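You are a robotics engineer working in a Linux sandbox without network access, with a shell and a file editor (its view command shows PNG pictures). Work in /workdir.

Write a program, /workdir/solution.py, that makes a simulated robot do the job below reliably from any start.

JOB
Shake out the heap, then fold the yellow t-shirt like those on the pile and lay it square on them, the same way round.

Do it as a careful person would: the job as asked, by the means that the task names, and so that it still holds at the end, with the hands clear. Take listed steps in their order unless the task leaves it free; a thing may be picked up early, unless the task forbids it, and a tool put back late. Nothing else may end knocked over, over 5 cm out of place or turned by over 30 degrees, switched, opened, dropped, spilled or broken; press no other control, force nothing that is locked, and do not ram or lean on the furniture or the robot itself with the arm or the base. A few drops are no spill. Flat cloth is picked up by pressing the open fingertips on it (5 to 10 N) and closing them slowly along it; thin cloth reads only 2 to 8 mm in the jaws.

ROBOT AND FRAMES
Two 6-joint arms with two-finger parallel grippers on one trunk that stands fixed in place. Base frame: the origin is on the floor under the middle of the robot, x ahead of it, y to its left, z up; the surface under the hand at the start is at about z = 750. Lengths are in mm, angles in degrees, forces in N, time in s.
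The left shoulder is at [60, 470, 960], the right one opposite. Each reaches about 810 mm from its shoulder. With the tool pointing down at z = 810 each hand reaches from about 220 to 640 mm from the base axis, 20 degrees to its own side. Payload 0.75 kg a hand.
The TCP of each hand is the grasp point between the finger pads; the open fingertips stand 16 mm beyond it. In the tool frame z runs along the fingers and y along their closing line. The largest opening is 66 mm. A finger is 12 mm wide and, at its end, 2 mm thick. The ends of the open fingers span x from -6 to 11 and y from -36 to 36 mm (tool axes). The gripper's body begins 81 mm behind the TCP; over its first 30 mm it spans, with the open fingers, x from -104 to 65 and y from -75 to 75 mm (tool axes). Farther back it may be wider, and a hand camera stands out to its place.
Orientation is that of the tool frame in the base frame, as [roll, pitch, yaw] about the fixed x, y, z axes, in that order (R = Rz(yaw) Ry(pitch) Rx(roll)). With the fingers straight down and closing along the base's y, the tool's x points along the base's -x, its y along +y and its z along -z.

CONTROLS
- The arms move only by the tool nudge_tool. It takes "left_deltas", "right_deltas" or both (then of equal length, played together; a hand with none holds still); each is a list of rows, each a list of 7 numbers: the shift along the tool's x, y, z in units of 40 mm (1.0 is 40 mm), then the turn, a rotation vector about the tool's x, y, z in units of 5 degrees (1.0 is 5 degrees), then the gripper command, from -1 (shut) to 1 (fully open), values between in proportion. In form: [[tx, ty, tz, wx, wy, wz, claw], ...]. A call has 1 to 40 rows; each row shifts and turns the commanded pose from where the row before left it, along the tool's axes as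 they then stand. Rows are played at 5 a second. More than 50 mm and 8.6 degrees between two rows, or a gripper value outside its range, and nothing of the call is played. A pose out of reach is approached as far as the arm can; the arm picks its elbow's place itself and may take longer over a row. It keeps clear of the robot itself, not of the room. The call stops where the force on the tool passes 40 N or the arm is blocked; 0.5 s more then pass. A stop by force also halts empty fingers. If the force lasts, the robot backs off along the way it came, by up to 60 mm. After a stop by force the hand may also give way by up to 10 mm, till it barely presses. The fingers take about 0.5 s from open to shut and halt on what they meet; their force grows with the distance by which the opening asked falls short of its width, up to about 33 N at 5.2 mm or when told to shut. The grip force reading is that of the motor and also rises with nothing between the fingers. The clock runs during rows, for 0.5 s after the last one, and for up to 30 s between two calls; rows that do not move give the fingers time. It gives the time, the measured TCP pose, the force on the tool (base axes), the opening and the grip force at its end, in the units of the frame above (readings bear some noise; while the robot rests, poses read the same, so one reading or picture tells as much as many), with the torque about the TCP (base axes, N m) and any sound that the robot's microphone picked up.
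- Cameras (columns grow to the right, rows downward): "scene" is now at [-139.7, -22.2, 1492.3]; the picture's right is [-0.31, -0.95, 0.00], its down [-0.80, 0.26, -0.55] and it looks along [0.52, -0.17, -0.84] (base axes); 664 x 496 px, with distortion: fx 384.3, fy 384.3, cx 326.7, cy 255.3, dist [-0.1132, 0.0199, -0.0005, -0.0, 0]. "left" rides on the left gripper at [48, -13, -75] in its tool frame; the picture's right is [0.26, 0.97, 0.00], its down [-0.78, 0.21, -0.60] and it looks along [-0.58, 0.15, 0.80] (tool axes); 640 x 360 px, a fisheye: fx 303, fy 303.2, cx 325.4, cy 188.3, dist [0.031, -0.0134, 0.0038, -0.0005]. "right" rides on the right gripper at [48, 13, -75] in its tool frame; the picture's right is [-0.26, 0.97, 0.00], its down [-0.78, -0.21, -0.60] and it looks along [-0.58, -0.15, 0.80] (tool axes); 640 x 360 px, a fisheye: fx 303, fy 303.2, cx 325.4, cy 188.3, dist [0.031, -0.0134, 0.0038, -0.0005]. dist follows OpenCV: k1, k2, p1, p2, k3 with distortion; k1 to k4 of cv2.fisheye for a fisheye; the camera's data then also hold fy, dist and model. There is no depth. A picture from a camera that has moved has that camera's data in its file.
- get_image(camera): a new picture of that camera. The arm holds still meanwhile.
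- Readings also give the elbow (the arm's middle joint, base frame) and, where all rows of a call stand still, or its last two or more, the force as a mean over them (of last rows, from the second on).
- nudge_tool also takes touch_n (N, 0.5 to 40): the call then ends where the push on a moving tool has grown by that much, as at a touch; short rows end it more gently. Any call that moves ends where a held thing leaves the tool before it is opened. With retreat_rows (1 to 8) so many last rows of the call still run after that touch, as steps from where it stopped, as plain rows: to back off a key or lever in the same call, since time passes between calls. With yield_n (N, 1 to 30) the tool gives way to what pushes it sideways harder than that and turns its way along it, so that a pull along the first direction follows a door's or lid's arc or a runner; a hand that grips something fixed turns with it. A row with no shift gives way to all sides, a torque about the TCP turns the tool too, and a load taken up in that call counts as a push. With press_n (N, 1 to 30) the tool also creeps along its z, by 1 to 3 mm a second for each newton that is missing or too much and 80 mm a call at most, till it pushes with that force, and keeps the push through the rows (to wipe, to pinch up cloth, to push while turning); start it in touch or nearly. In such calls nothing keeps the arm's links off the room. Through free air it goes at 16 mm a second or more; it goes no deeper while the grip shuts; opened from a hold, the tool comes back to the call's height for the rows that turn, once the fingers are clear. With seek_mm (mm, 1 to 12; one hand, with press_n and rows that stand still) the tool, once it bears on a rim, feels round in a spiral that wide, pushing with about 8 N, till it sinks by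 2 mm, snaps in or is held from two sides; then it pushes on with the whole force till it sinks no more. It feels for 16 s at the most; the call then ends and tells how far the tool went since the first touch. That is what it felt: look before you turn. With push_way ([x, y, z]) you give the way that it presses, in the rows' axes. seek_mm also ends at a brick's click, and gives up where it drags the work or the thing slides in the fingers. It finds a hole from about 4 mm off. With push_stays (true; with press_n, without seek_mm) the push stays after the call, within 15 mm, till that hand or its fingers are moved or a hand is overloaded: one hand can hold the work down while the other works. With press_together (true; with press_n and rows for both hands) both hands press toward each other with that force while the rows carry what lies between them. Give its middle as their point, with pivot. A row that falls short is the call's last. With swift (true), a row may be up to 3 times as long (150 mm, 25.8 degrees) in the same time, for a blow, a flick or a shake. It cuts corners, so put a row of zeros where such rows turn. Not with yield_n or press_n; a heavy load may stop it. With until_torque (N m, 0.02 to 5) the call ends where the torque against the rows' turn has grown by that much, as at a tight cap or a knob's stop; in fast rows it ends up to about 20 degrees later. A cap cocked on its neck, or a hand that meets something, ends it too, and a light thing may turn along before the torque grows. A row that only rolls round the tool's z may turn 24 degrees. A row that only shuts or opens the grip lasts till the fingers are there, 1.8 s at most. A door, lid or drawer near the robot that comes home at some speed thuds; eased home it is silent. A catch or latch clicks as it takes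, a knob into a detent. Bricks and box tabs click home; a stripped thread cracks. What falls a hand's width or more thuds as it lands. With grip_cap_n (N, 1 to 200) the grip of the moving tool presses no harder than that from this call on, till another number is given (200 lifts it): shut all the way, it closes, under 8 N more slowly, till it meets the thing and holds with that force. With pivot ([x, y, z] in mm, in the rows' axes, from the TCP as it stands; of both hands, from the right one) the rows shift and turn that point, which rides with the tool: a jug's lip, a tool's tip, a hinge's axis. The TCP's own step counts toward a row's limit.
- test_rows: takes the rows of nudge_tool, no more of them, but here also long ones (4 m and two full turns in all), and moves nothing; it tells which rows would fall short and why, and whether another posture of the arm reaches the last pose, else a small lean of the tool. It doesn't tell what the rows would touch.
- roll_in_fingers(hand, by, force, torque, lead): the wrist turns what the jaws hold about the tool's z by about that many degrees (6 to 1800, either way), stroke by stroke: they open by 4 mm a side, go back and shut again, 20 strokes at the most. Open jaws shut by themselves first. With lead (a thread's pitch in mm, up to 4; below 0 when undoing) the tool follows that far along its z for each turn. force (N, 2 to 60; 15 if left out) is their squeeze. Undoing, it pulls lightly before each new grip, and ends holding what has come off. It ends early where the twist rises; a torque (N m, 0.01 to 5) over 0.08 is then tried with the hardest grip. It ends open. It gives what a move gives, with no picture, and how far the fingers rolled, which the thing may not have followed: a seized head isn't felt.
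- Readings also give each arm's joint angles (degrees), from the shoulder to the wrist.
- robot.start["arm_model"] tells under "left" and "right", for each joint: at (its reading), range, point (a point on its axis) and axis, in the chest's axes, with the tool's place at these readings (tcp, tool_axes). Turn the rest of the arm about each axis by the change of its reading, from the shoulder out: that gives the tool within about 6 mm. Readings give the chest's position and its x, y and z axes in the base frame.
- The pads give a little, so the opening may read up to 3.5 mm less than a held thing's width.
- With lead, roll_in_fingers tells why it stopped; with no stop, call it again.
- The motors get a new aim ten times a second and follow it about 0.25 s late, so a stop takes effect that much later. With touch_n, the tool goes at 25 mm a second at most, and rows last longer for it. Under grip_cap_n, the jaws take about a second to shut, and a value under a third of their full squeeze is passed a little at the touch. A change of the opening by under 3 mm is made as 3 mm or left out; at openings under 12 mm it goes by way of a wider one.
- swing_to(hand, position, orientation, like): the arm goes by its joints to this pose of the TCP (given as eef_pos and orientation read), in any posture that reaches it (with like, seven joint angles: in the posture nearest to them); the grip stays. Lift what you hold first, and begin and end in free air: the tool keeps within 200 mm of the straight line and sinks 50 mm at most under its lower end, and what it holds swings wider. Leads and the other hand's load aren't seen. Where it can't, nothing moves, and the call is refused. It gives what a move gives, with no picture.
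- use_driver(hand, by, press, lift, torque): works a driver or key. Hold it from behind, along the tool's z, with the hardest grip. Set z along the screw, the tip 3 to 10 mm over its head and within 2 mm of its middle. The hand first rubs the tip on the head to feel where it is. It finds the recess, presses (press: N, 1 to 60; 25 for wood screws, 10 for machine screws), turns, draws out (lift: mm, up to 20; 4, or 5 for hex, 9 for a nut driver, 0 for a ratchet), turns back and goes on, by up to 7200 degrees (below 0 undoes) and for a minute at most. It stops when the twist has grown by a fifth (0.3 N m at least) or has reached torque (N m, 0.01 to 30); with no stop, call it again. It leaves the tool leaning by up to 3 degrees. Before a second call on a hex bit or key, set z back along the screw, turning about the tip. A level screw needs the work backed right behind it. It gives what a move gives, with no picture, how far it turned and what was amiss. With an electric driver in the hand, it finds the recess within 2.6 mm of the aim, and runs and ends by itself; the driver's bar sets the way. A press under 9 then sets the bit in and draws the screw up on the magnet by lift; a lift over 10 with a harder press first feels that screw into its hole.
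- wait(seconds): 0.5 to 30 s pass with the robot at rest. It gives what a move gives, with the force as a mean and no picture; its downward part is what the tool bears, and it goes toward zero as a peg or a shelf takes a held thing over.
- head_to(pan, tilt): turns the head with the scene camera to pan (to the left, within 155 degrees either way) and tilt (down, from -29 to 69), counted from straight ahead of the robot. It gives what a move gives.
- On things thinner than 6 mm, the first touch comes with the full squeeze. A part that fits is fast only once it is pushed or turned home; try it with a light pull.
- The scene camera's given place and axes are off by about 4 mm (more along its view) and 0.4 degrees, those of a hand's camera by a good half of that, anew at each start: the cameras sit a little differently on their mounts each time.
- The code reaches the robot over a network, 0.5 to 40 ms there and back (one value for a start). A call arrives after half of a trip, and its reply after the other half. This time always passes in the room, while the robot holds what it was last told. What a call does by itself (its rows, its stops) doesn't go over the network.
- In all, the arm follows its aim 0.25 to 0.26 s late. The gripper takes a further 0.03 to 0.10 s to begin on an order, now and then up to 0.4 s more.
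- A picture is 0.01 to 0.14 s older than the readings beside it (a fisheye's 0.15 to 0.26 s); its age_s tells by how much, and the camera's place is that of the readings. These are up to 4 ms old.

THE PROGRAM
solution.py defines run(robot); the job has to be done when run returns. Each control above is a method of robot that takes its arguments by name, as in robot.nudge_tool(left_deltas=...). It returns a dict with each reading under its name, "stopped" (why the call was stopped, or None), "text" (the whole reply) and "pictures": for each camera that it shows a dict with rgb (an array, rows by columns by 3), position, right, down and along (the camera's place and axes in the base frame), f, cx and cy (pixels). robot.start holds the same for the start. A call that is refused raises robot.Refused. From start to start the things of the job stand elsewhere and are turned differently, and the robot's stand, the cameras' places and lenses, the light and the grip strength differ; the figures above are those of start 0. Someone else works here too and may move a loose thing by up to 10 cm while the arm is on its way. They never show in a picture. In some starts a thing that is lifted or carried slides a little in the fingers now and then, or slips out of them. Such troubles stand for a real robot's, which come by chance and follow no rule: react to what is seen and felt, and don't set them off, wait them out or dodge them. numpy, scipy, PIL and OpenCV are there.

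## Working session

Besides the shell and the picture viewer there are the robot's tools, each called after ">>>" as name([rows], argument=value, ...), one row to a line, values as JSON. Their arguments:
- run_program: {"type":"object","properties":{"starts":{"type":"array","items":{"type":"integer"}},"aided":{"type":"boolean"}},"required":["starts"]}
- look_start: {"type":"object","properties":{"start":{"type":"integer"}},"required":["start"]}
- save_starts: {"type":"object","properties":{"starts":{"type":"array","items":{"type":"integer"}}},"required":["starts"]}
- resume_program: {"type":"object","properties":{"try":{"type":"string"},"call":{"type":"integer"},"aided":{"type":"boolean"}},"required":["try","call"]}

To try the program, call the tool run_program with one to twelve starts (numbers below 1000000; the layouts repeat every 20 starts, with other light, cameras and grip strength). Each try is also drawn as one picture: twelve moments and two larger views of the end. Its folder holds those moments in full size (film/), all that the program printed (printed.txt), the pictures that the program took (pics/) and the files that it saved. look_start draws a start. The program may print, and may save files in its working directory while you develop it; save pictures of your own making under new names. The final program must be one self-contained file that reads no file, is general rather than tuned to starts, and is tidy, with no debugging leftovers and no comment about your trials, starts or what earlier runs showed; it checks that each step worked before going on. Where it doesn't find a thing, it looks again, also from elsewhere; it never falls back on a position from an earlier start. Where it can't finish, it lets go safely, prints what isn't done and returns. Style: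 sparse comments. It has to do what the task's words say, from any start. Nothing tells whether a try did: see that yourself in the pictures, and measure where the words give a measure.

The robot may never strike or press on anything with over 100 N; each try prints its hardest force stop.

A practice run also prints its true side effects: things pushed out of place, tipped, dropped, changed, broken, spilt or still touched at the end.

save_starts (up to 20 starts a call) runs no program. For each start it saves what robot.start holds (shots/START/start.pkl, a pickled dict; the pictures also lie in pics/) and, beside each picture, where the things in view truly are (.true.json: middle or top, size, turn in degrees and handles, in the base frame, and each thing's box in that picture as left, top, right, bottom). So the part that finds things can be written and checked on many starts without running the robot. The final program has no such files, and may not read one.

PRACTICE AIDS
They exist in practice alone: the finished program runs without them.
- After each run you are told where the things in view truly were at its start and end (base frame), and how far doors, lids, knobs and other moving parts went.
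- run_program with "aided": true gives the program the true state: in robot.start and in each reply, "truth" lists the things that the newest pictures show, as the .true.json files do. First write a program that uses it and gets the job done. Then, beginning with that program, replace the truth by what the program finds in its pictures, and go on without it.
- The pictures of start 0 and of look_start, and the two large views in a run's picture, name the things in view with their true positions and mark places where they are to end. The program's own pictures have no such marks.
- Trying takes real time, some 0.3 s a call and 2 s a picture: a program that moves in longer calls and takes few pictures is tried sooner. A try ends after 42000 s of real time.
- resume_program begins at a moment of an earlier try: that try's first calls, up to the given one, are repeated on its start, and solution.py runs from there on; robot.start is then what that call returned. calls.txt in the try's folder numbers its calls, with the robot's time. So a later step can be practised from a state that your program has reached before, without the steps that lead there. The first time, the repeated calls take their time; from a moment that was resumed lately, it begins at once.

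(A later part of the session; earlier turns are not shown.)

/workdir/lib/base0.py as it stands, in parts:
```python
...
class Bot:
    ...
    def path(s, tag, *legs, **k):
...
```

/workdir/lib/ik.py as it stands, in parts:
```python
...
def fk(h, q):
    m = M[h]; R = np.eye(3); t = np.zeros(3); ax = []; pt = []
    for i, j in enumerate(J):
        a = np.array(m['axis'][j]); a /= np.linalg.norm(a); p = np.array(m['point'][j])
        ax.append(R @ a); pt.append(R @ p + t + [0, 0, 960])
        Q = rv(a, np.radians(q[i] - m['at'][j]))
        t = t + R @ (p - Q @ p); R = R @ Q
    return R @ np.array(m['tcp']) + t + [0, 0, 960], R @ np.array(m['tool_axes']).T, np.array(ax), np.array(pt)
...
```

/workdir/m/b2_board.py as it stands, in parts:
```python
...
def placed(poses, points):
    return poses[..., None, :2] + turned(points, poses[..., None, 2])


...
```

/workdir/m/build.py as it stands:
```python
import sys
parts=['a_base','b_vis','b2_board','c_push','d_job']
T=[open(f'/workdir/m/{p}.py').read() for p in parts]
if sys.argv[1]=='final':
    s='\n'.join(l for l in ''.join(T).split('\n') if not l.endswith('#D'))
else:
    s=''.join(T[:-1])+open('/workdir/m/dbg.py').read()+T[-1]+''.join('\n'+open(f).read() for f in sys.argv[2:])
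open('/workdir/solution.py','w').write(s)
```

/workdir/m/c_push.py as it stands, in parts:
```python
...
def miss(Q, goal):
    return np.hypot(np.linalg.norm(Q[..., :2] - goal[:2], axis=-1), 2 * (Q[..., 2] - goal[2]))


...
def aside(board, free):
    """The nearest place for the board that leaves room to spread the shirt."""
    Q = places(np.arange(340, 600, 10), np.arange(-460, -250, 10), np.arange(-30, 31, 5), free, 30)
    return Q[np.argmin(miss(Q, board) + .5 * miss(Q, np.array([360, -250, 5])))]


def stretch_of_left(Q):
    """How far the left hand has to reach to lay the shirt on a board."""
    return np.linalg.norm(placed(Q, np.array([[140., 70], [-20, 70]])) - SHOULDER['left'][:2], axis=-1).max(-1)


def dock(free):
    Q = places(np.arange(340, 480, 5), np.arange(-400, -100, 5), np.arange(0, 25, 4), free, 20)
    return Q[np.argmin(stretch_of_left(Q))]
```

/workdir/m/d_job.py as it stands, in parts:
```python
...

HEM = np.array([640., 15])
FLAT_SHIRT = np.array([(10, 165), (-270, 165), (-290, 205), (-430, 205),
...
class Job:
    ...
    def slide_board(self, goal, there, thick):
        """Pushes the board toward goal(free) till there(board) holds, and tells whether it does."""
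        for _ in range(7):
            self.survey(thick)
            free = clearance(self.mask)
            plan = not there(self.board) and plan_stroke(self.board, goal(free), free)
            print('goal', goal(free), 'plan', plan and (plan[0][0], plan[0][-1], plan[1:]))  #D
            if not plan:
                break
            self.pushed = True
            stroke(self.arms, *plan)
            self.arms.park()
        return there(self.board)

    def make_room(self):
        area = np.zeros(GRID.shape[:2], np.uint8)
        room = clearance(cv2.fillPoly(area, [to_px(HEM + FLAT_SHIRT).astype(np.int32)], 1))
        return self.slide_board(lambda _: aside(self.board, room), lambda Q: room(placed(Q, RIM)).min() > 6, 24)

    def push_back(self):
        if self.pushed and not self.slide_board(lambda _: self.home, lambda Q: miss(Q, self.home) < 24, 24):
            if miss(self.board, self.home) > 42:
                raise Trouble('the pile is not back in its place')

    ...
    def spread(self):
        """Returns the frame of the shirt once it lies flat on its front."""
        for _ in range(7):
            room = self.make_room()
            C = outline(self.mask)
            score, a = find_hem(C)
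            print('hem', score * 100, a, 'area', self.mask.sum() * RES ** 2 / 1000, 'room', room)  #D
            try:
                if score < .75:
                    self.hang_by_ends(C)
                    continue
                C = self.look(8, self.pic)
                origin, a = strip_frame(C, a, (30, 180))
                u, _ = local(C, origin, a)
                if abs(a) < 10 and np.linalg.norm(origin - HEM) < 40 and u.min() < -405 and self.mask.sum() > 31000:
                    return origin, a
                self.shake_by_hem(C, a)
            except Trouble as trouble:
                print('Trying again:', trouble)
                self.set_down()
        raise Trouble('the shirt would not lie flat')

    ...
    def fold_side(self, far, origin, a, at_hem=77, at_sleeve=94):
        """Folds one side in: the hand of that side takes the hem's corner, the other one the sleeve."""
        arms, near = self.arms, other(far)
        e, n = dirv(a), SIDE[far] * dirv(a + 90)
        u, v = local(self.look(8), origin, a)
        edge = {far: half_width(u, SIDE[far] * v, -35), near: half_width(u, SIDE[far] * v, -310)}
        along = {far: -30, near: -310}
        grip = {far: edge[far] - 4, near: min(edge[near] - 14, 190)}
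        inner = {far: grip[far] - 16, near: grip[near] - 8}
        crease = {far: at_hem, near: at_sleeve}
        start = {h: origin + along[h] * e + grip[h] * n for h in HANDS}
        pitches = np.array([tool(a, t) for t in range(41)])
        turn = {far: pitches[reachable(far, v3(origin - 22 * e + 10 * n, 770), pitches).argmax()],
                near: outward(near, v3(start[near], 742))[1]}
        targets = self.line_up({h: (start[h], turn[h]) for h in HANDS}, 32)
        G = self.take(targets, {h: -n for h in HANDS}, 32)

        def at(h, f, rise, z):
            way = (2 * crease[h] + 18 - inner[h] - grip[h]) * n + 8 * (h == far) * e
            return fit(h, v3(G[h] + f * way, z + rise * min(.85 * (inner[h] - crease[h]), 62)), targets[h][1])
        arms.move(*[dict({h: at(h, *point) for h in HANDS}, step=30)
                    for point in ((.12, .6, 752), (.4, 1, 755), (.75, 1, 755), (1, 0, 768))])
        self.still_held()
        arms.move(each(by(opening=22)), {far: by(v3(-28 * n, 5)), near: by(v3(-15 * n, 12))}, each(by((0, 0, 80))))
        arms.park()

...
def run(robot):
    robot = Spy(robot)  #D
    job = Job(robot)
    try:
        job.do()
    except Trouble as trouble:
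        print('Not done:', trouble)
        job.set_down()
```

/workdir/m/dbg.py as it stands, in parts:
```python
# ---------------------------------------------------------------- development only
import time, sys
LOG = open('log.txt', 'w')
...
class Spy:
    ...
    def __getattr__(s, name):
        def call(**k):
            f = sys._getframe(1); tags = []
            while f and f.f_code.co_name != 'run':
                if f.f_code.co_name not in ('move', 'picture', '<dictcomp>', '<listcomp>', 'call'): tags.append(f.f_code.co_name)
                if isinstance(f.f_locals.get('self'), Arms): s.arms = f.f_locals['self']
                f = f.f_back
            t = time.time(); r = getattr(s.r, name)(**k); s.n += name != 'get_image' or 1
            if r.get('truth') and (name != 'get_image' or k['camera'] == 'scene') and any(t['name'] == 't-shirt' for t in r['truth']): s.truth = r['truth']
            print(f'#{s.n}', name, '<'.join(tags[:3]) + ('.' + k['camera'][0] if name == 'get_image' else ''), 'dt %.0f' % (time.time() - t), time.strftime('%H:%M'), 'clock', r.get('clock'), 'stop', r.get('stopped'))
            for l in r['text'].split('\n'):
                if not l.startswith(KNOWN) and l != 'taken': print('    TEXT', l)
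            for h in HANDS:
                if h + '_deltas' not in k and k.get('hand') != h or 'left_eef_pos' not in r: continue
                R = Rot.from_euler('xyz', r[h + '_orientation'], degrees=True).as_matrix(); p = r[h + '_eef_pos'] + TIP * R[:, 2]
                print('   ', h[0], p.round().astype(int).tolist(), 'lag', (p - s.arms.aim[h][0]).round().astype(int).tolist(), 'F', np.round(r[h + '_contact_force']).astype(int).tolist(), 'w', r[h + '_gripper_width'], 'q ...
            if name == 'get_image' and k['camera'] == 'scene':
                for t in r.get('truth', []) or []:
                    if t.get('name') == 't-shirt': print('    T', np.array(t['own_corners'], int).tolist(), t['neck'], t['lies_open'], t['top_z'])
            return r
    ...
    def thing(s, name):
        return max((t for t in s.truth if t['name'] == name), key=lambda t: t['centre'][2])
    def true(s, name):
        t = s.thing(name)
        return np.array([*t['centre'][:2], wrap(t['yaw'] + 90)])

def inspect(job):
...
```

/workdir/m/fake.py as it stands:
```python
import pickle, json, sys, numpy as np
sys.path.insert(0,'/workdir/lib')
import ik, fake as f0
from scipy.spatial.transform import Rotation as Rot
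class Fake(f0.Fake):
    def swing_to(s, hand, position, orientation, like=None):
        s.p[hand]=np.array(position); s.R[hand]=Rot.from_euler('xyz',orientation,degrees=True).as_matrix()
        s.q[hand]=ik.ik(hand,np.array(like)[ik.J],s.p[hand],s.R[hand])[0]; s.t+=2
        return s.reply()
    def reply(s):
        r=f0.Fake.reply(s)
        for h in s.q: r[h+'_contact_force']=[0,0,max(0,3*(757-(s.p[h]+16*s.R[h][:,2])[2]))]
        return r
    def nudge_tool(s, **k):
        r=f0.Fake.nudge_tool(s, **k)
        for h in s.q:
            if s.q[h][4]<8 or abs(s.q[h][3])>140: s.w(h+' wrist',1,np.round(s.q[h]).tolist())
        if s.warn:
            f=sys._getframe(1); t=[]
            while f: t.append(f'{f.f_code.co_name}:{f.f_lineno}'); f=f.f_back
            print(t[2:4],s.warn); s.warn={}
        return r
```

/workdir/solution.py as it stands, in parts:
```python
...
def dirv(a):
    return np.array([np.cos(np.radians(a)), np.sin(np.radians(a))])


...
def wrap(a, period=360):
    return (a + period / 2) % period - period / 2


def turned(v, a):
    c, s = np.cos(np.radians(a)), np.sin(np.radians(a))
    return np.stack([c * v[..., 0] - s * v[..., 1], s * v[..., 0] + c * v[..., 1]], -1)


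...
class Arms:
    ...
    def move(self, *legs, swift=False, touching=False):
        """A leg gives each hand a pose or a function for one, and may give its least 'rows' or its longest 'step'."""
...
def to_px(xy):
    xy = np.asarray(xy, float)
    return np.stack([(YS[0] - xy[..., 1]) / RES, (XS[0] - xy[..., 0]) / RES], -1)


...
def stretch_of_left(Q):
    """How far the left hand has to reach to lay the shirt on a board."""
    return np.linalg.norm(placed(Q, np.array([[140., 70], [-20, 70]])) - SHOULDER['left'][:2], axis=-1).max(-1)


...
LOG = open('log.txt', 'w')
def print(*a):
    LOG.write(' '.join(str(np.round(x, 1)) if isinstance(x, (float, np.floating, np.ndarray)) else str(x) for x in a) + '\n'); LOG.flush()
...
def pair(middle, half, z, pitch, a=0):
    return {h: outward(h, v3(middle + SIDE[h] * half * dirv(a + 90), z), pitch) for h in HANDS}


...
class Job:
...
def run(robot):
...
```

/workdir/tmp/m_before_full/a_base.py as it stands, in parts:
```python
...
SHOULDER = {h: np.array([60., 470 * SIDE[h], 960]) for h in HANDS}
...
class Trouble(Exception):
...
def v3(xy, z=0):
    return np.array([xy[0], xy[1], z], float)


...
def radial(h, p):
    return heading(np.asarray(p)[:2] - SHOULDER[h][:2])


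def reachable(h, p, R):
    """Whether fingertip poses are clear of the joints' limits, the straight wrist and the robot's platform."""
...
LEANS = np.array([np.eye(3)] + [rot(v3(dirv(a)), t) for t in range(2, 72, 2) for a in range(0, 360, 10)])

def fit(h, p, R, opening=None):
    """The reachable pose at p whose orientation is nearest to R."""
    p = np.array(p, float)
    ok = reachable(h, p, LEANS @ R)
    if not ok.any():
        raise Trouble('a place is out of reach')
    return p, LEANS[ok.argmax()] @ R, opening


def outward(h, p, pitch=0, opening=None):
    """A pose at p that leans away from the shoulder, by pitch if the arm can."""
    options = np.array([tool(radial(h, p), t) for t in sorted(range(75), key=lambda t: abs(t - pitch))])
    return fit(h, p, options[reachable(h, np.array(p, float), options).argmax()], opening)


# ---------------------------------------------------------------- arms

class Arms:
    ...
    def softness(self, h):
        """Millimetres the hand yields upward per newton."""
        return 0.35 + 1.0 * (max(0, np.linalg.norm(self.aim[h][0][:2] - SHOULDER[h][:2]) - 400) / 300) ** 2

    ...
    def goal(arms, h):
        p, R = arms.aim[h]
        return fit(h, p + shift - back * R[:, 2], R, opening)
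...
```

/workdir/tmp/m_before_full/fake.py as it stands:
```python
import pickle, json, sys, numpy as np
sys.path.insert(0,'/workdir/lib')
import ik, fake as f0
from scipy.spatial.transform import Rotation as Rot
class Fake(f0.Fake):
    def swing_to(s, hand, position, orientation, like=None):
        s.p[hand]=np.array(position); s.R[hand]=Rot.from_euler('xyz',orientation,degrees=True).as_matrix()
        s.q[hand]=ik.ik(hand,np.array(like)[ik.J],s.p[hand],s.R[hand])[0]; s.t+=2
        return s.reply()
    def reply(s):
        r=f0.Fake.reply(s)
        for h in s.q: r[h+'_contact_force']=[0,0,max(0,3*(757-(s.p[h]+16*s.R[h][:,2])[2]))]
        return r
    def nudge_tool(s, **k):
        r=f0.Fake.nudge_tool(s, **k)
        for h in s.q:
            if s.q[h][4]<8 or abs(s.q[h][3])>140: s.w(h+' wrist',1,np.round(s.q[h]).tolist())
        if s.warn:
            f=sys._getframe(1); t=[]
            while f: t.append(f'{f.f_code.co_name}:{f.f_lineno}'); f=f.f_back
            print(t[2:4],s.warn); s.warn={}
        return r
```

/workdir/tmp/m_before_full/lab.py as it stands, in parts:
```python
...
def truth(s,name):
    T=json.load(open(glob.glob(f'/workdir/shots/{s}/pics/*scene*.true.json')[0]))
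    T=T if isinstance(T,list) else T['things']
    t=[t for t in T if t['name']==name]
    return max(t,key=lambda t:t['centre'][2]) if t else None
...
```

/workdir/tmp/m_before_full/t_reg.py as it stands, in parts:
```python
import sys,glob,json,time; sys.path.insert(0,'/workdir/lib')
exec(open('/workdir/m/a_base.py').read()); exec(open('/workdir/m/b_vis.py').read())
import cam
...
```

```bash
cd /workdir; cat > m/dry.py <<'E'
import sys,os,importlib.util; sys.path[:0]=['/workdir','/workdir/m']
os.chdir('/workdir/tmp')
sp=importlib.util.spec_from_file_location('fk','/workdir/m/fake.py'); fk=importlib.util.module_from_spec(sp); sp.loader.exec_module(fk)
import solution as so, numpy as np, cv2, time
def place(q,o,a): return np.array(o)+q[:,:1]*so.dirv(a)+q[:,1:]*so.dirv(a+90)
def sym(L): return np.array(L+[(u,-v) for u,v in L[::-1]],float)
AFTER_A=sym([(0,157),(-170,157),(-190,230),(-270,230)])
FLAT=sym([(0,157),(-260,157),(-300,230),(-370,210),(-432,50)])
STRIP=sym([(0,78),(-412,88),(-428,50),(-415,1)])
PACK=sym([(-152,95),(-352,88),(-371,50),(-358,1)])
real=so.shirt_mask
for s in map(int,sys.argv[1:]):
    f=fk.Fake(s); st={'k':0}; rng=np.random.default_rng(s); A=rng.uniform(-4,4); O=so.HEM+rng.uniform(-10,10,2)+[6,0]
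    def sm(pic,pile,z):
        if st['k']==0: return real(pic,st['b0'],z)
        q={1:place(AFTER_A,(520,80),rng.uniform(-1,1)-15),2:place(FLAT,O,A),3:place(STRIP,O,A),4:place(PACK,O,A)}[st['k']]
        m=np.zeros((len(so.XS),len(so.YS)),np.uint8); cv2.fillPoly(m,[so.to_px(q).astype(np.int32)],1); return m
    so.shirt_mask=sm; so.hand_offset=lambda *a:np.zeros(6); so.find_tip=lambda pic,g,w,z:g
    def board(pic=None,last=None):
        t=[t for t in f.truth if t['name']=='shirt board'][0]; return np.array([*t['centre'][:2],so.wrap(t['yaw']+90)])
    so.find_board=board; st['b0']=board()
    def stroke(arms,K,h,p,o=so.__dict__.setdefault('o_stroke',so.stroke)):
        o(arms,K,h,p); b=board(); d=K[-1,2]-K[0,2]; c=K[-1,:2]+so.turned(b[:2]-K[0,:2],d)+rng.normal(0,7,2); d+=rng.normal(0,3)
        print('   stroke',st['k'],h,p,np.round(b),'->',np.round(c),round(b[2]+d),'left',round(so.stretch_of_left(np.r_[c,b[2]+d])))
        for t in f.truth[1:]: t['centre'][:2]=c; t['yaw']=b[2]+d-90
    so.stroke=stroke
    def stage(name,k):
        o=so.__dict__.setdefault('o_'+name,getattr(so.Job,name))
        def g(self,*a,**kw):
            if name=='fold_half': st['k']=3
            r=o(self,*a,**kw); st['k']=k; return r
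        setattr(so.Job,name,g)
    for name,k in (('hang_by_ends',1),('shake_by_hem',2),('fold_half',4)): stage(name,k)
    so.Job.stretch=lambda self,m,half,z,p,step:(self.arms.move(so.pair(m,230 if step>20 else 152,z,p)),230 if step>20 else 152)[1]
    t0=time.time(); so.run(f); print(s,'time',round(f.t),'cpu',round(time.time()-t0),[l for l in open('log.txt') if 'Not done' in l or 'again' in l]); so.LOG.truncate(0); so.LOG.seek(0)
E
sed -i "s/            print(t\[2:4\],s.warn); s.warn={}/            w={k:v for k,v in s.warn.items() if 'low' not in k or 'pinch' not in str(t)}; s.warn={}\n            if w: print('   ',[x for x in t if not x.startswith(('move','call','nudge'))][:3],w)/" m/fake.py; python3 m/dry.py 3 12
```

```text
3 time 53 cpu 1 ['Not done: a place is out of reach\n']
   stroke 0 right 14 [ 418. -234.   27.] -> [ 463. -398.] 35 left 892
12 time 65 cpu 1 ['Not done: a place is out of reach\n']
```

```bash
cd /workdir; python3 - <<'E'
s=open('m/d_job.py').read()
s=s.replace("        print('Not done:', trouble)\n","        print('Not done:', trouble)\n        print(traceback.format_exc())  #D\n").replace("                print('Trying again:', trouble)\n","                print('Trying again:', trouble)\n                print(traceback.format_exc())  #D\n")
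open('m/d_job.py','w').write(s)
s=open('m/dbg.py').read().replace('import time, sys','import time, sys, traceback'); open('m/dbg.py','w').write(s)
s=open('m/dry.py').read().replace("[l for l in open('log.txt') if 'Not done' in l or 'again' in l]","[l.strip().split(', in ')[-1] for l in open('log.txt') if 'Not done' in l or 'again' in l or 'File' in l]").replace("so.LOG.truncate(0)","os.system('cp log.txt last.txt'); so.LOG.truncate(0)"); open('m/dry.py','w').write(s)
E
python3 m/build.py dev; python3 m/dry.py 3; tail -32 tmp/last.txt | cut -c1-160
```

```text
3 time 53 cpu 1 ['Not done: a place is out of reach', 'run', 'do', 'fold_side', 'outward', 'fit']
    r [619, 16, 853] lag [0, 0, 0] F [0, 0, 0] w 22.0 q [-2, 34, 45]
#41 nudge_tool park<fold_side<do dt 0 10:16 clock 50.0 stop None
    l [290, 500, 1030] lag [0, 0, 0] F [0, 0, 0] w 46.0 q [0, 88, -17]
    r [290, -500, 1030] lag [0, 0, 0] F [0, 0, 0] w 46.0 q [0, 88, -17]
#42 get_image look<fold_side<do.s dt 0 10:16 clock None stop None
    T [[392, -28, 762], [416, -27, 751], [502, -63, 751], [343, 70, 766]] [448.0, 31.0, 752.0] 0.2 850.0
Not done: a place is out of reach
Traceback (most recent call last):
  File "/workdir/solution.py", line 959, in run
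    job.do()
    ~~~~~~^^
  File "/workdir/solution.py", line 946, in do
    self.fold_side(h, origin, a)
    ~~~~~~~~~~~~~~^^^^^^^^^^^^^^
  File "/workdir/solution.py", line 862, in fold_side
    near: outward(near, v3(start[near], 742))[1]}
          ~~~~~~~^^^^^^^^^^^^^^^^^^^^^^^^^^^^
  File "/workdir/solution.py", line 105, in outward
    return fit(h, p, options[reachable(h, np.array(p, float), options).argmax()], opening)
  File "/workdir/solution.py", line 98, in fit
    raise Trouble('a place is out of reach')
solution.Trouble: a place is out of reach

#43 nudge_tool set_down dt 0 10:16 clock 50.7 stop None
    l [290, 500, 1060] lag [0, 0, 0] F [0, 0, 0] w 46.0 q [0, 93, -17]
    r [290, -500, 1060] lag [0, 0, 0] F [0, 0, 0] w 46.0 q [0, 93, -17]
#44 nudge_tool set_down dt 0 10:16 clock 52.0 stop None
    l [290, 500, 1160] lag [0, 0, 0] F [0, 0, 0] w 30.0 q [0, 112, -17]
    r [290, -500, 1160] lag [0, 0, 0] F [0, 0, 0] w 30.0 q [0, 112, -17]
#45 nudge_tool park<set_down dt 0 10:16 clock 52.7 stop None
    l [290, 500, 1030] lag [0, 0, 0] F [0, 0, 0] w 46.0 q [0, 88, -17]
    r [290, -500, 1030] lag [0, 0, 0] F [0, 0, 0] w 46.0 q [0, 88, -17]
```

```bash
cd /workdir; python3 - <<'E'
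s=open('m/a_base.py').read()
i=s.index('def fit('); j=s.index('def outward')
s=s[:i]+'''def fit(h, p, R, opening=None):
    """The reachable pose at p, or just short of it, whose orientation is nearest to R."""
    for short in range(0, 31, 3):
        q = np.array(p, float) - v3(short * dirv(radial(h, p)))
        ok = reachable(h, q, LEANS @ R)
        if ok.any():
            if short: print('SHORT', h, short, np.array(p, float))  #D
            return q, LEANS[ok.argmax()] @ R, opening
    raise Trouble('a place is out of reach')


def distance(h, p):
    return np.linalg.norm(np.asarray(p)[..., :2] - SHOULDER[h][:2], axis=-1)


'''+s[j:]
s=s.replace("max(0, np.linalg.norm(self.aim[h][0][:2] - SHOULDER[h][:2]) - 400)","max(0, distance(h, self.aim[h][0]) - 400)")
open('m/a_base.py','w').write(s)
s=open('m/c_push.py').read()
s=s.replace("np.linalg.norm(placed(Q, np.array([[140., 70], [-20, 70]])) - SHOULDER['left'][:2], axis=-1).max(-1)","distance('left', placed(Q, np.array([[140., 70], [-20, 70]]))).max(-1)")
open('m/c_push.py','w').write(s)
s=open('m/d_job.py').read()
s=s.replace("HEM = np.array([640., 15])","HEM = np.array([640., 5])")
s=s.replace("""        inner = {far""","""        grip[near] -= np.clip(distance(near, origin - 310 * e + grip[near] * n) - 725, 0, 40)
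        inner = {far""")
open('m/d_job.py','w').write(s)
s=open('m/dry.py').read().replace("if 'Not done' in l","if 'SHORT' in l or 'Not done' in l"); open('m/dry.py','w').write(s)
E
python3 m/build.py dev; python3 m/dry.py 0 1 2 3 4 5 6 7 8 9 11 12 13 14 15 16 17 18 19 2>&1 | cut -c1-260
```

```text
    ['fold_side:876', 'do:953', 'run:966'] {'left jump': (46, (7, [331, -38, 796], [59, 39, 97, 80, 8, -84]))}
    ['fold_half:909', 'g:31', 'do:954'] {'right platform': (9, 1)}
    ['fold_half:909', 'g:31', 'do:954'] {'left platform': (8, 0)}
    ['fold_half:910', 'g:31', 'do:954'] {'left platform': (6, 0)}
   stroke 4 right 14 [ 400. -417.   -9.] -> [ 384. -284.] 24 left 761
   stroke 4 right 14 [ 384. -284.   24.] -> [ 399. -423.] -6 left 968
0 time 130 cpu 1 []
    ['fold_half:909', 'g:31', 'do:954'] {'left platform': (3, 1), 'right platform': (3, 1)}
   stroke 4 right 14 [ 457. -375.   25.] -> [ 386. -282.] 24 left 762
   stroke 4 right 14 [ 386. -282.   24.] -> [ 462. -375.] 15 left 904
1 time 128 cpu 1 []
   stroke 0 right 14 [ 427. -331.  -31.] -> [ 433. -346.] -27 left 973
    ['fold_side:876', 'do:953', 'run:966'] {'right jump': (39, (7, [332, 59, 795], [60, 41, 95, 101, 10, -103]))}
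    ['fold_half:909', 'g:31', 'do:954'] {'left platform': (7, 1), 'right platform': (2, 1)}
    ['fold_half:909', 'g:31', 'do:954'] {'left platform': (2, 0), 'right platform': (9, 0)}
    ['fold_half:910', 'g:31', 'do:954'] {'left platform': (0, 1), 'right platform': (7, 0)}
   stroke 4 right 14 [ 433. -346.  -27.] -> [ 396. -402.] -6 left 948
   stroke 4 right 14 [ 396. -402.   -6.] -> [ 385. -246.] 14 left 757
   stroke 4 right 14 [ 385. -246.   14.] -> [ 425. -382.] -23 left 990
   stroke 4 right 14 [ 425. -382.  -23.] -> [ 436. -333.] -30 left 971
2 time 160 cpu 2 []
    ['fold_side:876', 'do:953', 'run:966'] {'right jump': (60, (6, [332, 79, 801], [61, 43, 90, 79, 7, -80]))}
    ['fold_half:900', 'g:31', 'do:954'] {'right platform': (2, 12)}
    ['fold_half:909', 'g:31', 'do:954'] {'left platform': (7, 1)}
    ['fold_half:909', 'g:31', 'do:954'] {'right platform': (11, 0)}
    ['fold_half:910', 'g:31', 'do:954'] {'right platform': (9, 0)}
   stroke 4 right 14 [ 419. -434.   29.] -> [ 373. -253.] 19 left 744
   stroke 4 right 14 [ 373. -253.   19.] -> [ 425. -442.] 30 left 916
3 time 128 cpu 1 []
    ['fold_side:876', 'do:953', 'run:966'] {'left jump': (49, (7, [337, -31, 796], [58, 38, 98, 84, 8, -88]))}
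    ['fold_half:909', 'g:31', 'do:954'] {'right platform': (3, 0)}
    ['fold_half:909', 'g:31', 'do:954'] {'left platform': (9, 0)}
    ['fold_half:910', 'g:31', 'do:954'] {'left platform': (6, 0)}
   stroke 4 right 14 [ 455. -352.   25.] -> [ 387. -277.] 21 left 765
    ['stroke:568', 'stroke:23', 'slide_board:703'] {'right platform': (2, 17)}
    ['press:196', 'stroke:569', 'stroke:23'] {'right platform': (2, 0)}
    ['press:196', 'stroke:569', 'stroke:23'] {'right platform': (2, 0)}
    ['press:196', 'stroke:569', 'stroke:23'] {'right platform': (3, 0)}
    ['stroke:571', 'stroke:23', 'slide_board:703'] {'right platform': (2, 0)}
   stroke 4 right 14 [ 387. -277.   21.] -> [ 456. -348.] 30 left 840
4 time 128 cpu 1 []
   stroke 0 right 14 [ 435. -306.   -3.] -> [ 427. -332.] 9 left 866
    ['fold_side:876', 'do:953', 'run:966'] {'left jump': (51, (7, [342, -38, 796], [58, 39, 97, 84, 8, -87]))}
    ['fold_half:909', 'g:31', 'do:954'] {'left platform': (10, 1)}
    ['fold_half:909', 'g:31', 'do:954'] {'left jump': (36, (0, [230, 57, 802], [62, 23, 120, 52, 15, -127])), 'left platform': (3, 0), 'right platform': (3, 1)}
    ['fold_half:910', 'g:31', 'do:954'] {'left platform': (1, 3), 'right platform': (1, 0)}
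   stroke 4 right 14 [ 427. -332.    9.] -> [ 415. -364.] 8 left 890
   stroke 4 right 14 [ 415. -364.    8.] -> [ 380. -289.] 23 left 767
   stroke 4 right 14 [ 380. -289.   23.] -> [ 410. -349.] 3 left 888
   stroke 4 right 14 [ 410. -349.    3.] -> [ 424. -311.] -3 left 881
5 time 160 cpu 2 []
   stroke 0 right 14 [ 497. -311.  -27.] -> [ 477. -348.] -15 left 971
    ['fold_half:909', 'g:31', 'do:954'] {'left platform': (6, 1), 'right platform': (10, 1)}
    ['fold_half:909', 'g:31', 'do:954'] {'left platform': (6, 0), 'right platform': (0, 0)}
    ['fold_half:910', 'g:31', 'do:954'] {'left platform': (4, 0)}
   stroke 4 right 14 [ 477. -348.  -15.] -> [ 441. -419.] 6 left 955
   stroke 4 right 14 [ 441. -419.    6.] -> [ 365. -275.] 20 left 754
   stroke 4 right 14 [ 365. -275.   20.] -> [ 408. -333.] 10 left 852
    ['stroke:571', 'stroke:23', 'slide_board:703'] {'right platform': (6, 2)}
   stroke 4 right 14 [ 408. -333.   10.] -> [ 498. -302.] -24 left 969
6 time 161 cpu 2 []
    ['fold_side:876', 'do:953', 'run:966'] {'right jump': (36, (7, [341, 33, 795], [57, 39, 99, 107, 11, -111]))}
    ['fold_half:909', 'g:31', 'do:954'] {'left platform': (7, 1), 'right platform': (2, 0)}
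   stroke 4 right 14 [ 371. -382.   16.] -> [ 369. -287.] 19 left 769
   stroke 4 right 14 [ 369. -287.   19.] -> [ 355. -381.] 15 left 853
7 time 128 cpu 1 []
    ['fold_side:876', 'do:953', 'run:966'] {'right jump': (46, (7, [344, 42, 795], [58, 40, 97, 101, 9, -104]))}
    ['fold_half:909', 'g:31', 'do:954'] {'right platform': (6, 1)}
   stroke 4 right 14 [ 467. -337.   -3.] -> [ 466. -377.] 6 left 933
   stroke 4 right 14 [ 466. -377.    6.] -> [ 384. -264.] 19 left 759
   stroke 4 right 14 [ 384. -264.   19.] -> [ 419. -339.] 3 left 883
    ['stroke:568', 'stroke:23', 'slide_board:703'] {'right platform': (4, 9)}
    ['press:196', 'stroke:569', 'stroke:23'] {'right platform': (5, 0)}
    ['press:196', 'stroke:569', 'stroke:23'] {'right platform': (6, 0)}
    ['press:196', 'stroke:569', 'stroke:23'] {'right platform': (5, 0)}
    ['stroke:571', 'stroke:23', 'slide_board:703'] {'right jump': (41, (0, [253, -310, 777], [40, 8, 148, -4, 15, 41])), 'right platform': (3, 0)}
   stroke 4 right 14 [ 419. -339.    3.] -> [ 461. -354.] -2 left 935
8 time 149 cpu 2 []
    ['fold_side:876', 'do:953', 'run:966'] {'left jump': (49, (7, [331, -35, 796], [59, 38, 98, 84, 8, -87]))}
    ['fold_half:900', 'g:31', 'do:954'] {'left platform': (2, 12)}
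    ['fold_half:909', 'g:31', 'do:954'] {'right platform': (7, 1)}
    ['fold_half:909', 'g:31', 'do:954'] {'left platform': (9, 0)}
    ['fold_half:910', 'g:31', 'do:954'] {'left platform': (6, 0)}
   stroke 4 right 14 [ 382. -352.   -4.] -> [ 395. -272.] 25 left 756
   stroke 4 right 14 [ 395. -272.   25.] -> [ 361. -228.] 14 left 728
   stroke 4 right 14 [ 361. -228.   14.] -> [ 374. -353.] -3 left 889
9 time 139 cpu 1 []
    ['fold_side:876', 'do:953', 'run:966'] {'right jump': (56, (6, [337, 70, 803], [60, 42, 91, 75, 8, -76]))}
    ['fold_half:909', 'g:31', 'do:954'] {'left platform': (5, 1), 'right platform': (4, 1)}
    ['fold_half:909', 'g:31', 'do:954'] {'right platform': (7, 0)}
    ['fold_half:910', 'g:31', 'do:954'] {'right platform': (6, 0)}
   stroke 4 right 14 [ 423. -391.   10.] -> [ 382. -267.] 27 left 738
   stroke 4 right 14 [ 382. -267.   27.] -> [ 429. -395.] 6 left 927
11 time 130 cpu 1 []
   stroke 0 right 14 [ 418. -234.   27.] -> [ 433. -366.] 17 left 876
    ['fold_side:876', 'do:953', 'run:966'] {'right jump': (46, (7, [344, 43, 795], [58, 40, 96, 100, 9, -104]))}
    ['fold_half:909', 'g:31', 'do:954'] {'right platform': (9, 1)}
    ['fold_half:909', 'g:31', 'do:954'] {'left platform': (0, 1)}
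   stroke 4 right 14 [ 433. -366.   17.] -> [ 383. -275.] 21 left 761
   stroke 4 right 14 [ 383. -275.   21.] -> [ 375. -205.] 24 left 693
    ['stroke:568', 'stroke:23', 'slide_board:703'] {'right platform': (2, 17)}
    ['press:196', 'stroke:569', 'stroke:23'] {'right platform': (2, 0)}
    ['press:196', 'stroke:569', 'stroke:23'] {'right platform': (1, 0)}
    ['press:196', 'stroke:569', 'stroke:23'] {'right platform': (1, 0)}
    ['stroke:571', 'stroke:23', 'slide_board:703'] {'right platform': (8, 2)}
   stroke 4 right 14 [ 375. -205.   24.] -> [ 414. -251.] 28 left 740
12 time 149 cpu 2 []
    ['fold_side:876', 'do:953', 'run:966'] {'left jump': (53, (7, [343, -32, 796], [58, 39, 98, 88, 8, -91]))}
    ['fold_half:909', 'g:31', 'do:954'] {'left platform': (10, 1)}
    ['fold_half:909', 'g:31', 'do:954'] {'left jump': (36, (0, [231, 61, 802], [62, 22, 121, 53, 15, -128])), 'left platform': (3, 0), 'right platform': (7, 1)}
    ['fold_half:910', 'g:31', 'do:954'] {'left platform': (1, 3), 'right platform': (4, 0)}
   stroke 4 right 14 [ 470. -339.   23.] -> [ 461. -363.] 28 left 859
   stroke 4 right 14 [ 461. -363.   28.] -> [ 390. -267.] 22 left 757
    ['press:196', 'stroke:569', 'stroke:23'] {'right platform': (0, 0)}
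    ['press:196', 'stroke:569', 'stroke:23'] {'right platform': (1, 0)}
   stroke 4 right 14 [ 390. -267.   22.] -> [ 475. -355.] 28 left 862
13 time 139 cpu 1 []
    ['fold_side:876', 'do:953', 'run:966'] {'left jump': (44, (7, [333, -32, 796], [59, 38, 99, 88, 8, -92]))}
    ['fold_half:900', 'g:31', 'do:954'] {'left platform': (0, 12)}
    ['fold_half:909', 'g:31', 'do:954'] {'right platform': (9, 1)}
    ['fold_half:909', 'g:31', 'do:954'] {'left platform': (9, 0)}
    ['fold_half:910', 'g:31', 'do:954'] {'left platform': (6, 0)}
   stroke 4 right 14 [ 382. -438.   10.] -> [ 387. -298.] 26 left 768
   stroke 4 right 14 [ 387. -298.   26.] -> [ 383. -439.] 14 left 921
14 time 131 cpu 1 []
   stroke 0 right 14 [ 484. -300.   30.] -> [ 452. -272.] 18 left 807
   stroke 0 right 14 [ 452. -272.   18.] -> [ 449. -338.] 7 left 889
    ['fold_side:876', 'do:953', 'run:966'] {'left jump': (44, (7, [342, -35, 796], [58, 39, 97, 77, 8, -81]))}
    ['fold_half:909', 'g:31', 'do:954'] {'left platform': (10, 1), 'right platform': (3, 0)}
    ['fold_half:909', 'g:31', 'do:954'] {'left platform': (1, 0)}
   stroke 4 right 14 [ 449. -338.    7.] -> [ 431. -372.] 11 left 894
   stroke 4 right 14 [ 431. -372.   11.] -> [ 382. -282.] 22 left 764
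    ['stroke:568', 'stroke:23', 'slide_board:703'] {'right platform': (4, 17)}
    ['press:196', 'stroke:569', 'stroke:23'] {'right platform': (6, 0)}
    ['press:196', 'stroke:569', 'stroke:23'] {'right platform': (9, 0)}
    ['press:196', 'stroke:569', 'stroke:23'] {'right platform': (9, 0)}
    ['stroke:571', 'stroke:23', 'slide_board:703'] {'right platform': (5, 0)}
   stroke 4 right 14 [ 382. -282.   22.] -> [ 433. -374.] 42 left 863
   stroke 4 right 14 [ 433. -374.   42.] -> [ 489. -304.] 34 left 817
15 time 171 cpu 2 []
    ['fold_side:876', 'do:953', 'run:966'] {'left jump': (43, (7, [334, -35, 796], [59, 38, 98, 86, 9, -90]))}
    ['fold_half:909', 'g:31', 'do:954'] {'left platform': (7, 1), 'right platform': (10, 1)}
    ['fold_half:909', 'g:31', 'do:954'] {'left platform': (6, 0)}
    ['fold_half:910', 'g:31', 'do:954'] {'left platform': (3, 1)}
   stroke 4 right 14 [ 493. -348.  -14.] -> [ 442. -439.] -8 left 1008
   stroke 4 right 14 [ 442. -439.   -8.] -> [ 385. -277.] 20 left 767
   stroke 4 right 14 [ 385. -277.   20.] -> [ 456. -433.] -15 left 1030
   stroke 4 right 14 [ 456. -433.  -15.] -> [ 502. -357.] -11 left 984
16 time 151 cpu 2 []
    ['fold_side:876', 'do:953', 'run:966'] {'left jump': (44, (7, [329, -35, 796], [59, 38, 99, 88, 8, -91]))}
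    ['fold_half:900', 'g:31', 'do:954'] {'left platform': (4, 12)}
    ['fold_half:909', 'g:31', 'do:954'] {'right platform': (10, 1)}
    ['fold_half:909', 'g:31', 'do:954'] {'left platform': (9, 0)}
    ['fold_half:910', 'g:31', 'do:954'] {'left platform': (6, 0)}
   stroke 4 right 14 [ 407. -327.    3.] -> [ 408. -362.] 11 left 874
   stroke 4 right 14 [ 408. -362.   11.] -> [ 389. -289.] 24 left 769
   stroke 4 right 14 [ 389. -289.   24.] -> [ 401. -313.] 1 left 856
17 time 139 cpu 1 []
    ['fold_side:876', 'do:953', 'run:966'] {'right jump': (37, (7, [339, 32, 795], [58, 39, 99, 109, 10, -112]))}
    ['fold_half:909', 'g:31', 'do:954'] {'left platform': (7, 1), 'right platform': (10, 1)}
   stroke 4 right 14 [ 503. -329.  -17.] -> [ 449. -424.] 3 left 972
   stroke 4 right 14 [ 449. -424.    3.] -> [ 381. -268.] 22 left 753
   stroke 4 right 14 [ 381. -268.   22.] -> [ 465. -432.] -7 left 1014
   stroke 4 right 14 [ 465. -432.   -7.] -> [ 506. -333.] -20 left 988
18 time 155 cpu 2 []
    ['fold_side:876', 'do:953', 'run:966'] {'right jump': (37, (7, [343, 33, 795], [57, 39, 99, 107, 10, -110]))}
    ['fold_half:909', 'g:31', 'do:954'] {'left platform': (4, 0), 'right platform': (6, 1)}
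   stroke 4 right 14 [ 401. -466.   -1.] -> [ 361. -276.] 22 left 748
   stroke 4 right 14 [ 361. -276.   22.] -> [ 398. -469.] -1 left 995
19 time 134 cpu 1 []
```

```bash
cd /workdir; python3 - <<'E'
s=open('m/c_push.py').read()
s=s.replace("def dock(free):\n","def dock(board, free):\n    \"\"\"The nearest place for the board that is clear of the cloth and within reach of both hands.\"\"\"\n").replace("np.argmin(stretch_of_left(Q))","np.argmin(np.maximum(stretch_of_left(Q), 742) + .15 * miss(Q, board))")
open('m/c_push.py','w').write(s)
s=open('m/d_job.py').read()
s=s.replace("goal(free)","goal(self.board, free)").replace("lambda _: aside(self.board, room)","lambda board, _: aside(board, room)").replace("lambda _: self.home","lambda *_: self.home")
s=s.replace('"""Pushes the board toward goal(self.board, free) till','"""Pushes the board toward goal(board, free) till')
s=s.replace("""            return fit(h, v3(G[h] + f * way, z + rise * min(.85 * (inner[h] - crease[h]), 62)), targets[h][1])
""","""            p = v3(G[h] + f * way, z + rise * min(.85 * (inner[h] - crease[h]), 62))
            return fit(h, p, targets[h][1]) if h == far else outward(h, p, 22)
""")
open('m/d_job.py','w').write(s)
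s=open('m/dbg.py').read()
s=s.replace("""    def true(s, name):
        t = s.thing(name)
""","""    def true(s, name):
        if not any(t['name'] == name for t in s.truth or []): return None
        t = s.thing(name)
""").replace(" and any(t['name'] == 't-shirt' for t in r['truth']): s.truth",": s.truth")
open('m/dbg.py','w').write(s)
E
python3 m/build.py dev; python3 m/dry.py 0 2 3 8 12 19 2>&1 | grep -v platform | cut -c1-200
```

```text
   stroke 4 right 14 [ 400. -417.   -9.] -> [ 384. -284.] 24 left 761
   stroke 4 right 14 [ 384. -284.   24.] -> [ 399. -423.] -6 left 968
0 time 130 cpu 2 []
   stroke 0 right 14 [ 427. -331.  -31.] -> [ 433. -346.] -27 left 973
   stroke 4 right 14 [ 433. -346.  -27.] -> [ 396. -402.] -6 left 948
   stroke 4 right 14 [ 396. -402.   -6.] -> [ 385. -246.] 14 left 757
   stroke 4 right 14 [ 385. -246.   14.] -> [ 425. -382.] -23 left 990
   stroke 4 right 14 [ 425. -382.  -23.] -> [ 436. -333.] -30 left 971
2 time 160 cpu 2 []
   stroke 4 right 14 [ 419. -434.   29.] -> [ 373. -253.] 19 left 744
   stroke 4 right 14 [ 373. -253.   19.] -> [ 425. -442.] 30 left 916
3 time 128 cpu 2 []
   stroke 4 right 14 [ 467. -337.   -3.] -> [ 466. -377.] 6 left 933
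   stroke 4 right 14 [ 466. -377.    6.] -> [ 384. -264.] 19 left 759
   stroke 4 right 14 [ 384. -264.   19.] -> [ 419. -339.] 3 left 883
   stroke 4 right 14 [ 419. -339.    3.] -> [ 461. -354.] -2 left 935
8 time 149 cpu 2 []
   stroke 0 right 14 [ 418. -234.   27.] -> [ 433. -366.] 17 left 876
   stroke 4 right 14 [ 433. -366.   17.] -> [ 383. -275.] 21 left 761
   stroke 4 right 14 [ 383. -275.   21.] -> [ 375. -205.] 24 left 693
   stroke 4 right 14 [ 375. -205.   24.] -> [ 414. -251.] 28 left 740
12 time 149 cpu 2 []
   stroke 4 right 14 [ 401. -466.   -1.] -> [ 361. -276.] 22 left 748
   stroke 4 right 14 [ 361. -276.   22.] -> [ 398. -469.] -1 left 995
19 time 134 cpu 1 []
```

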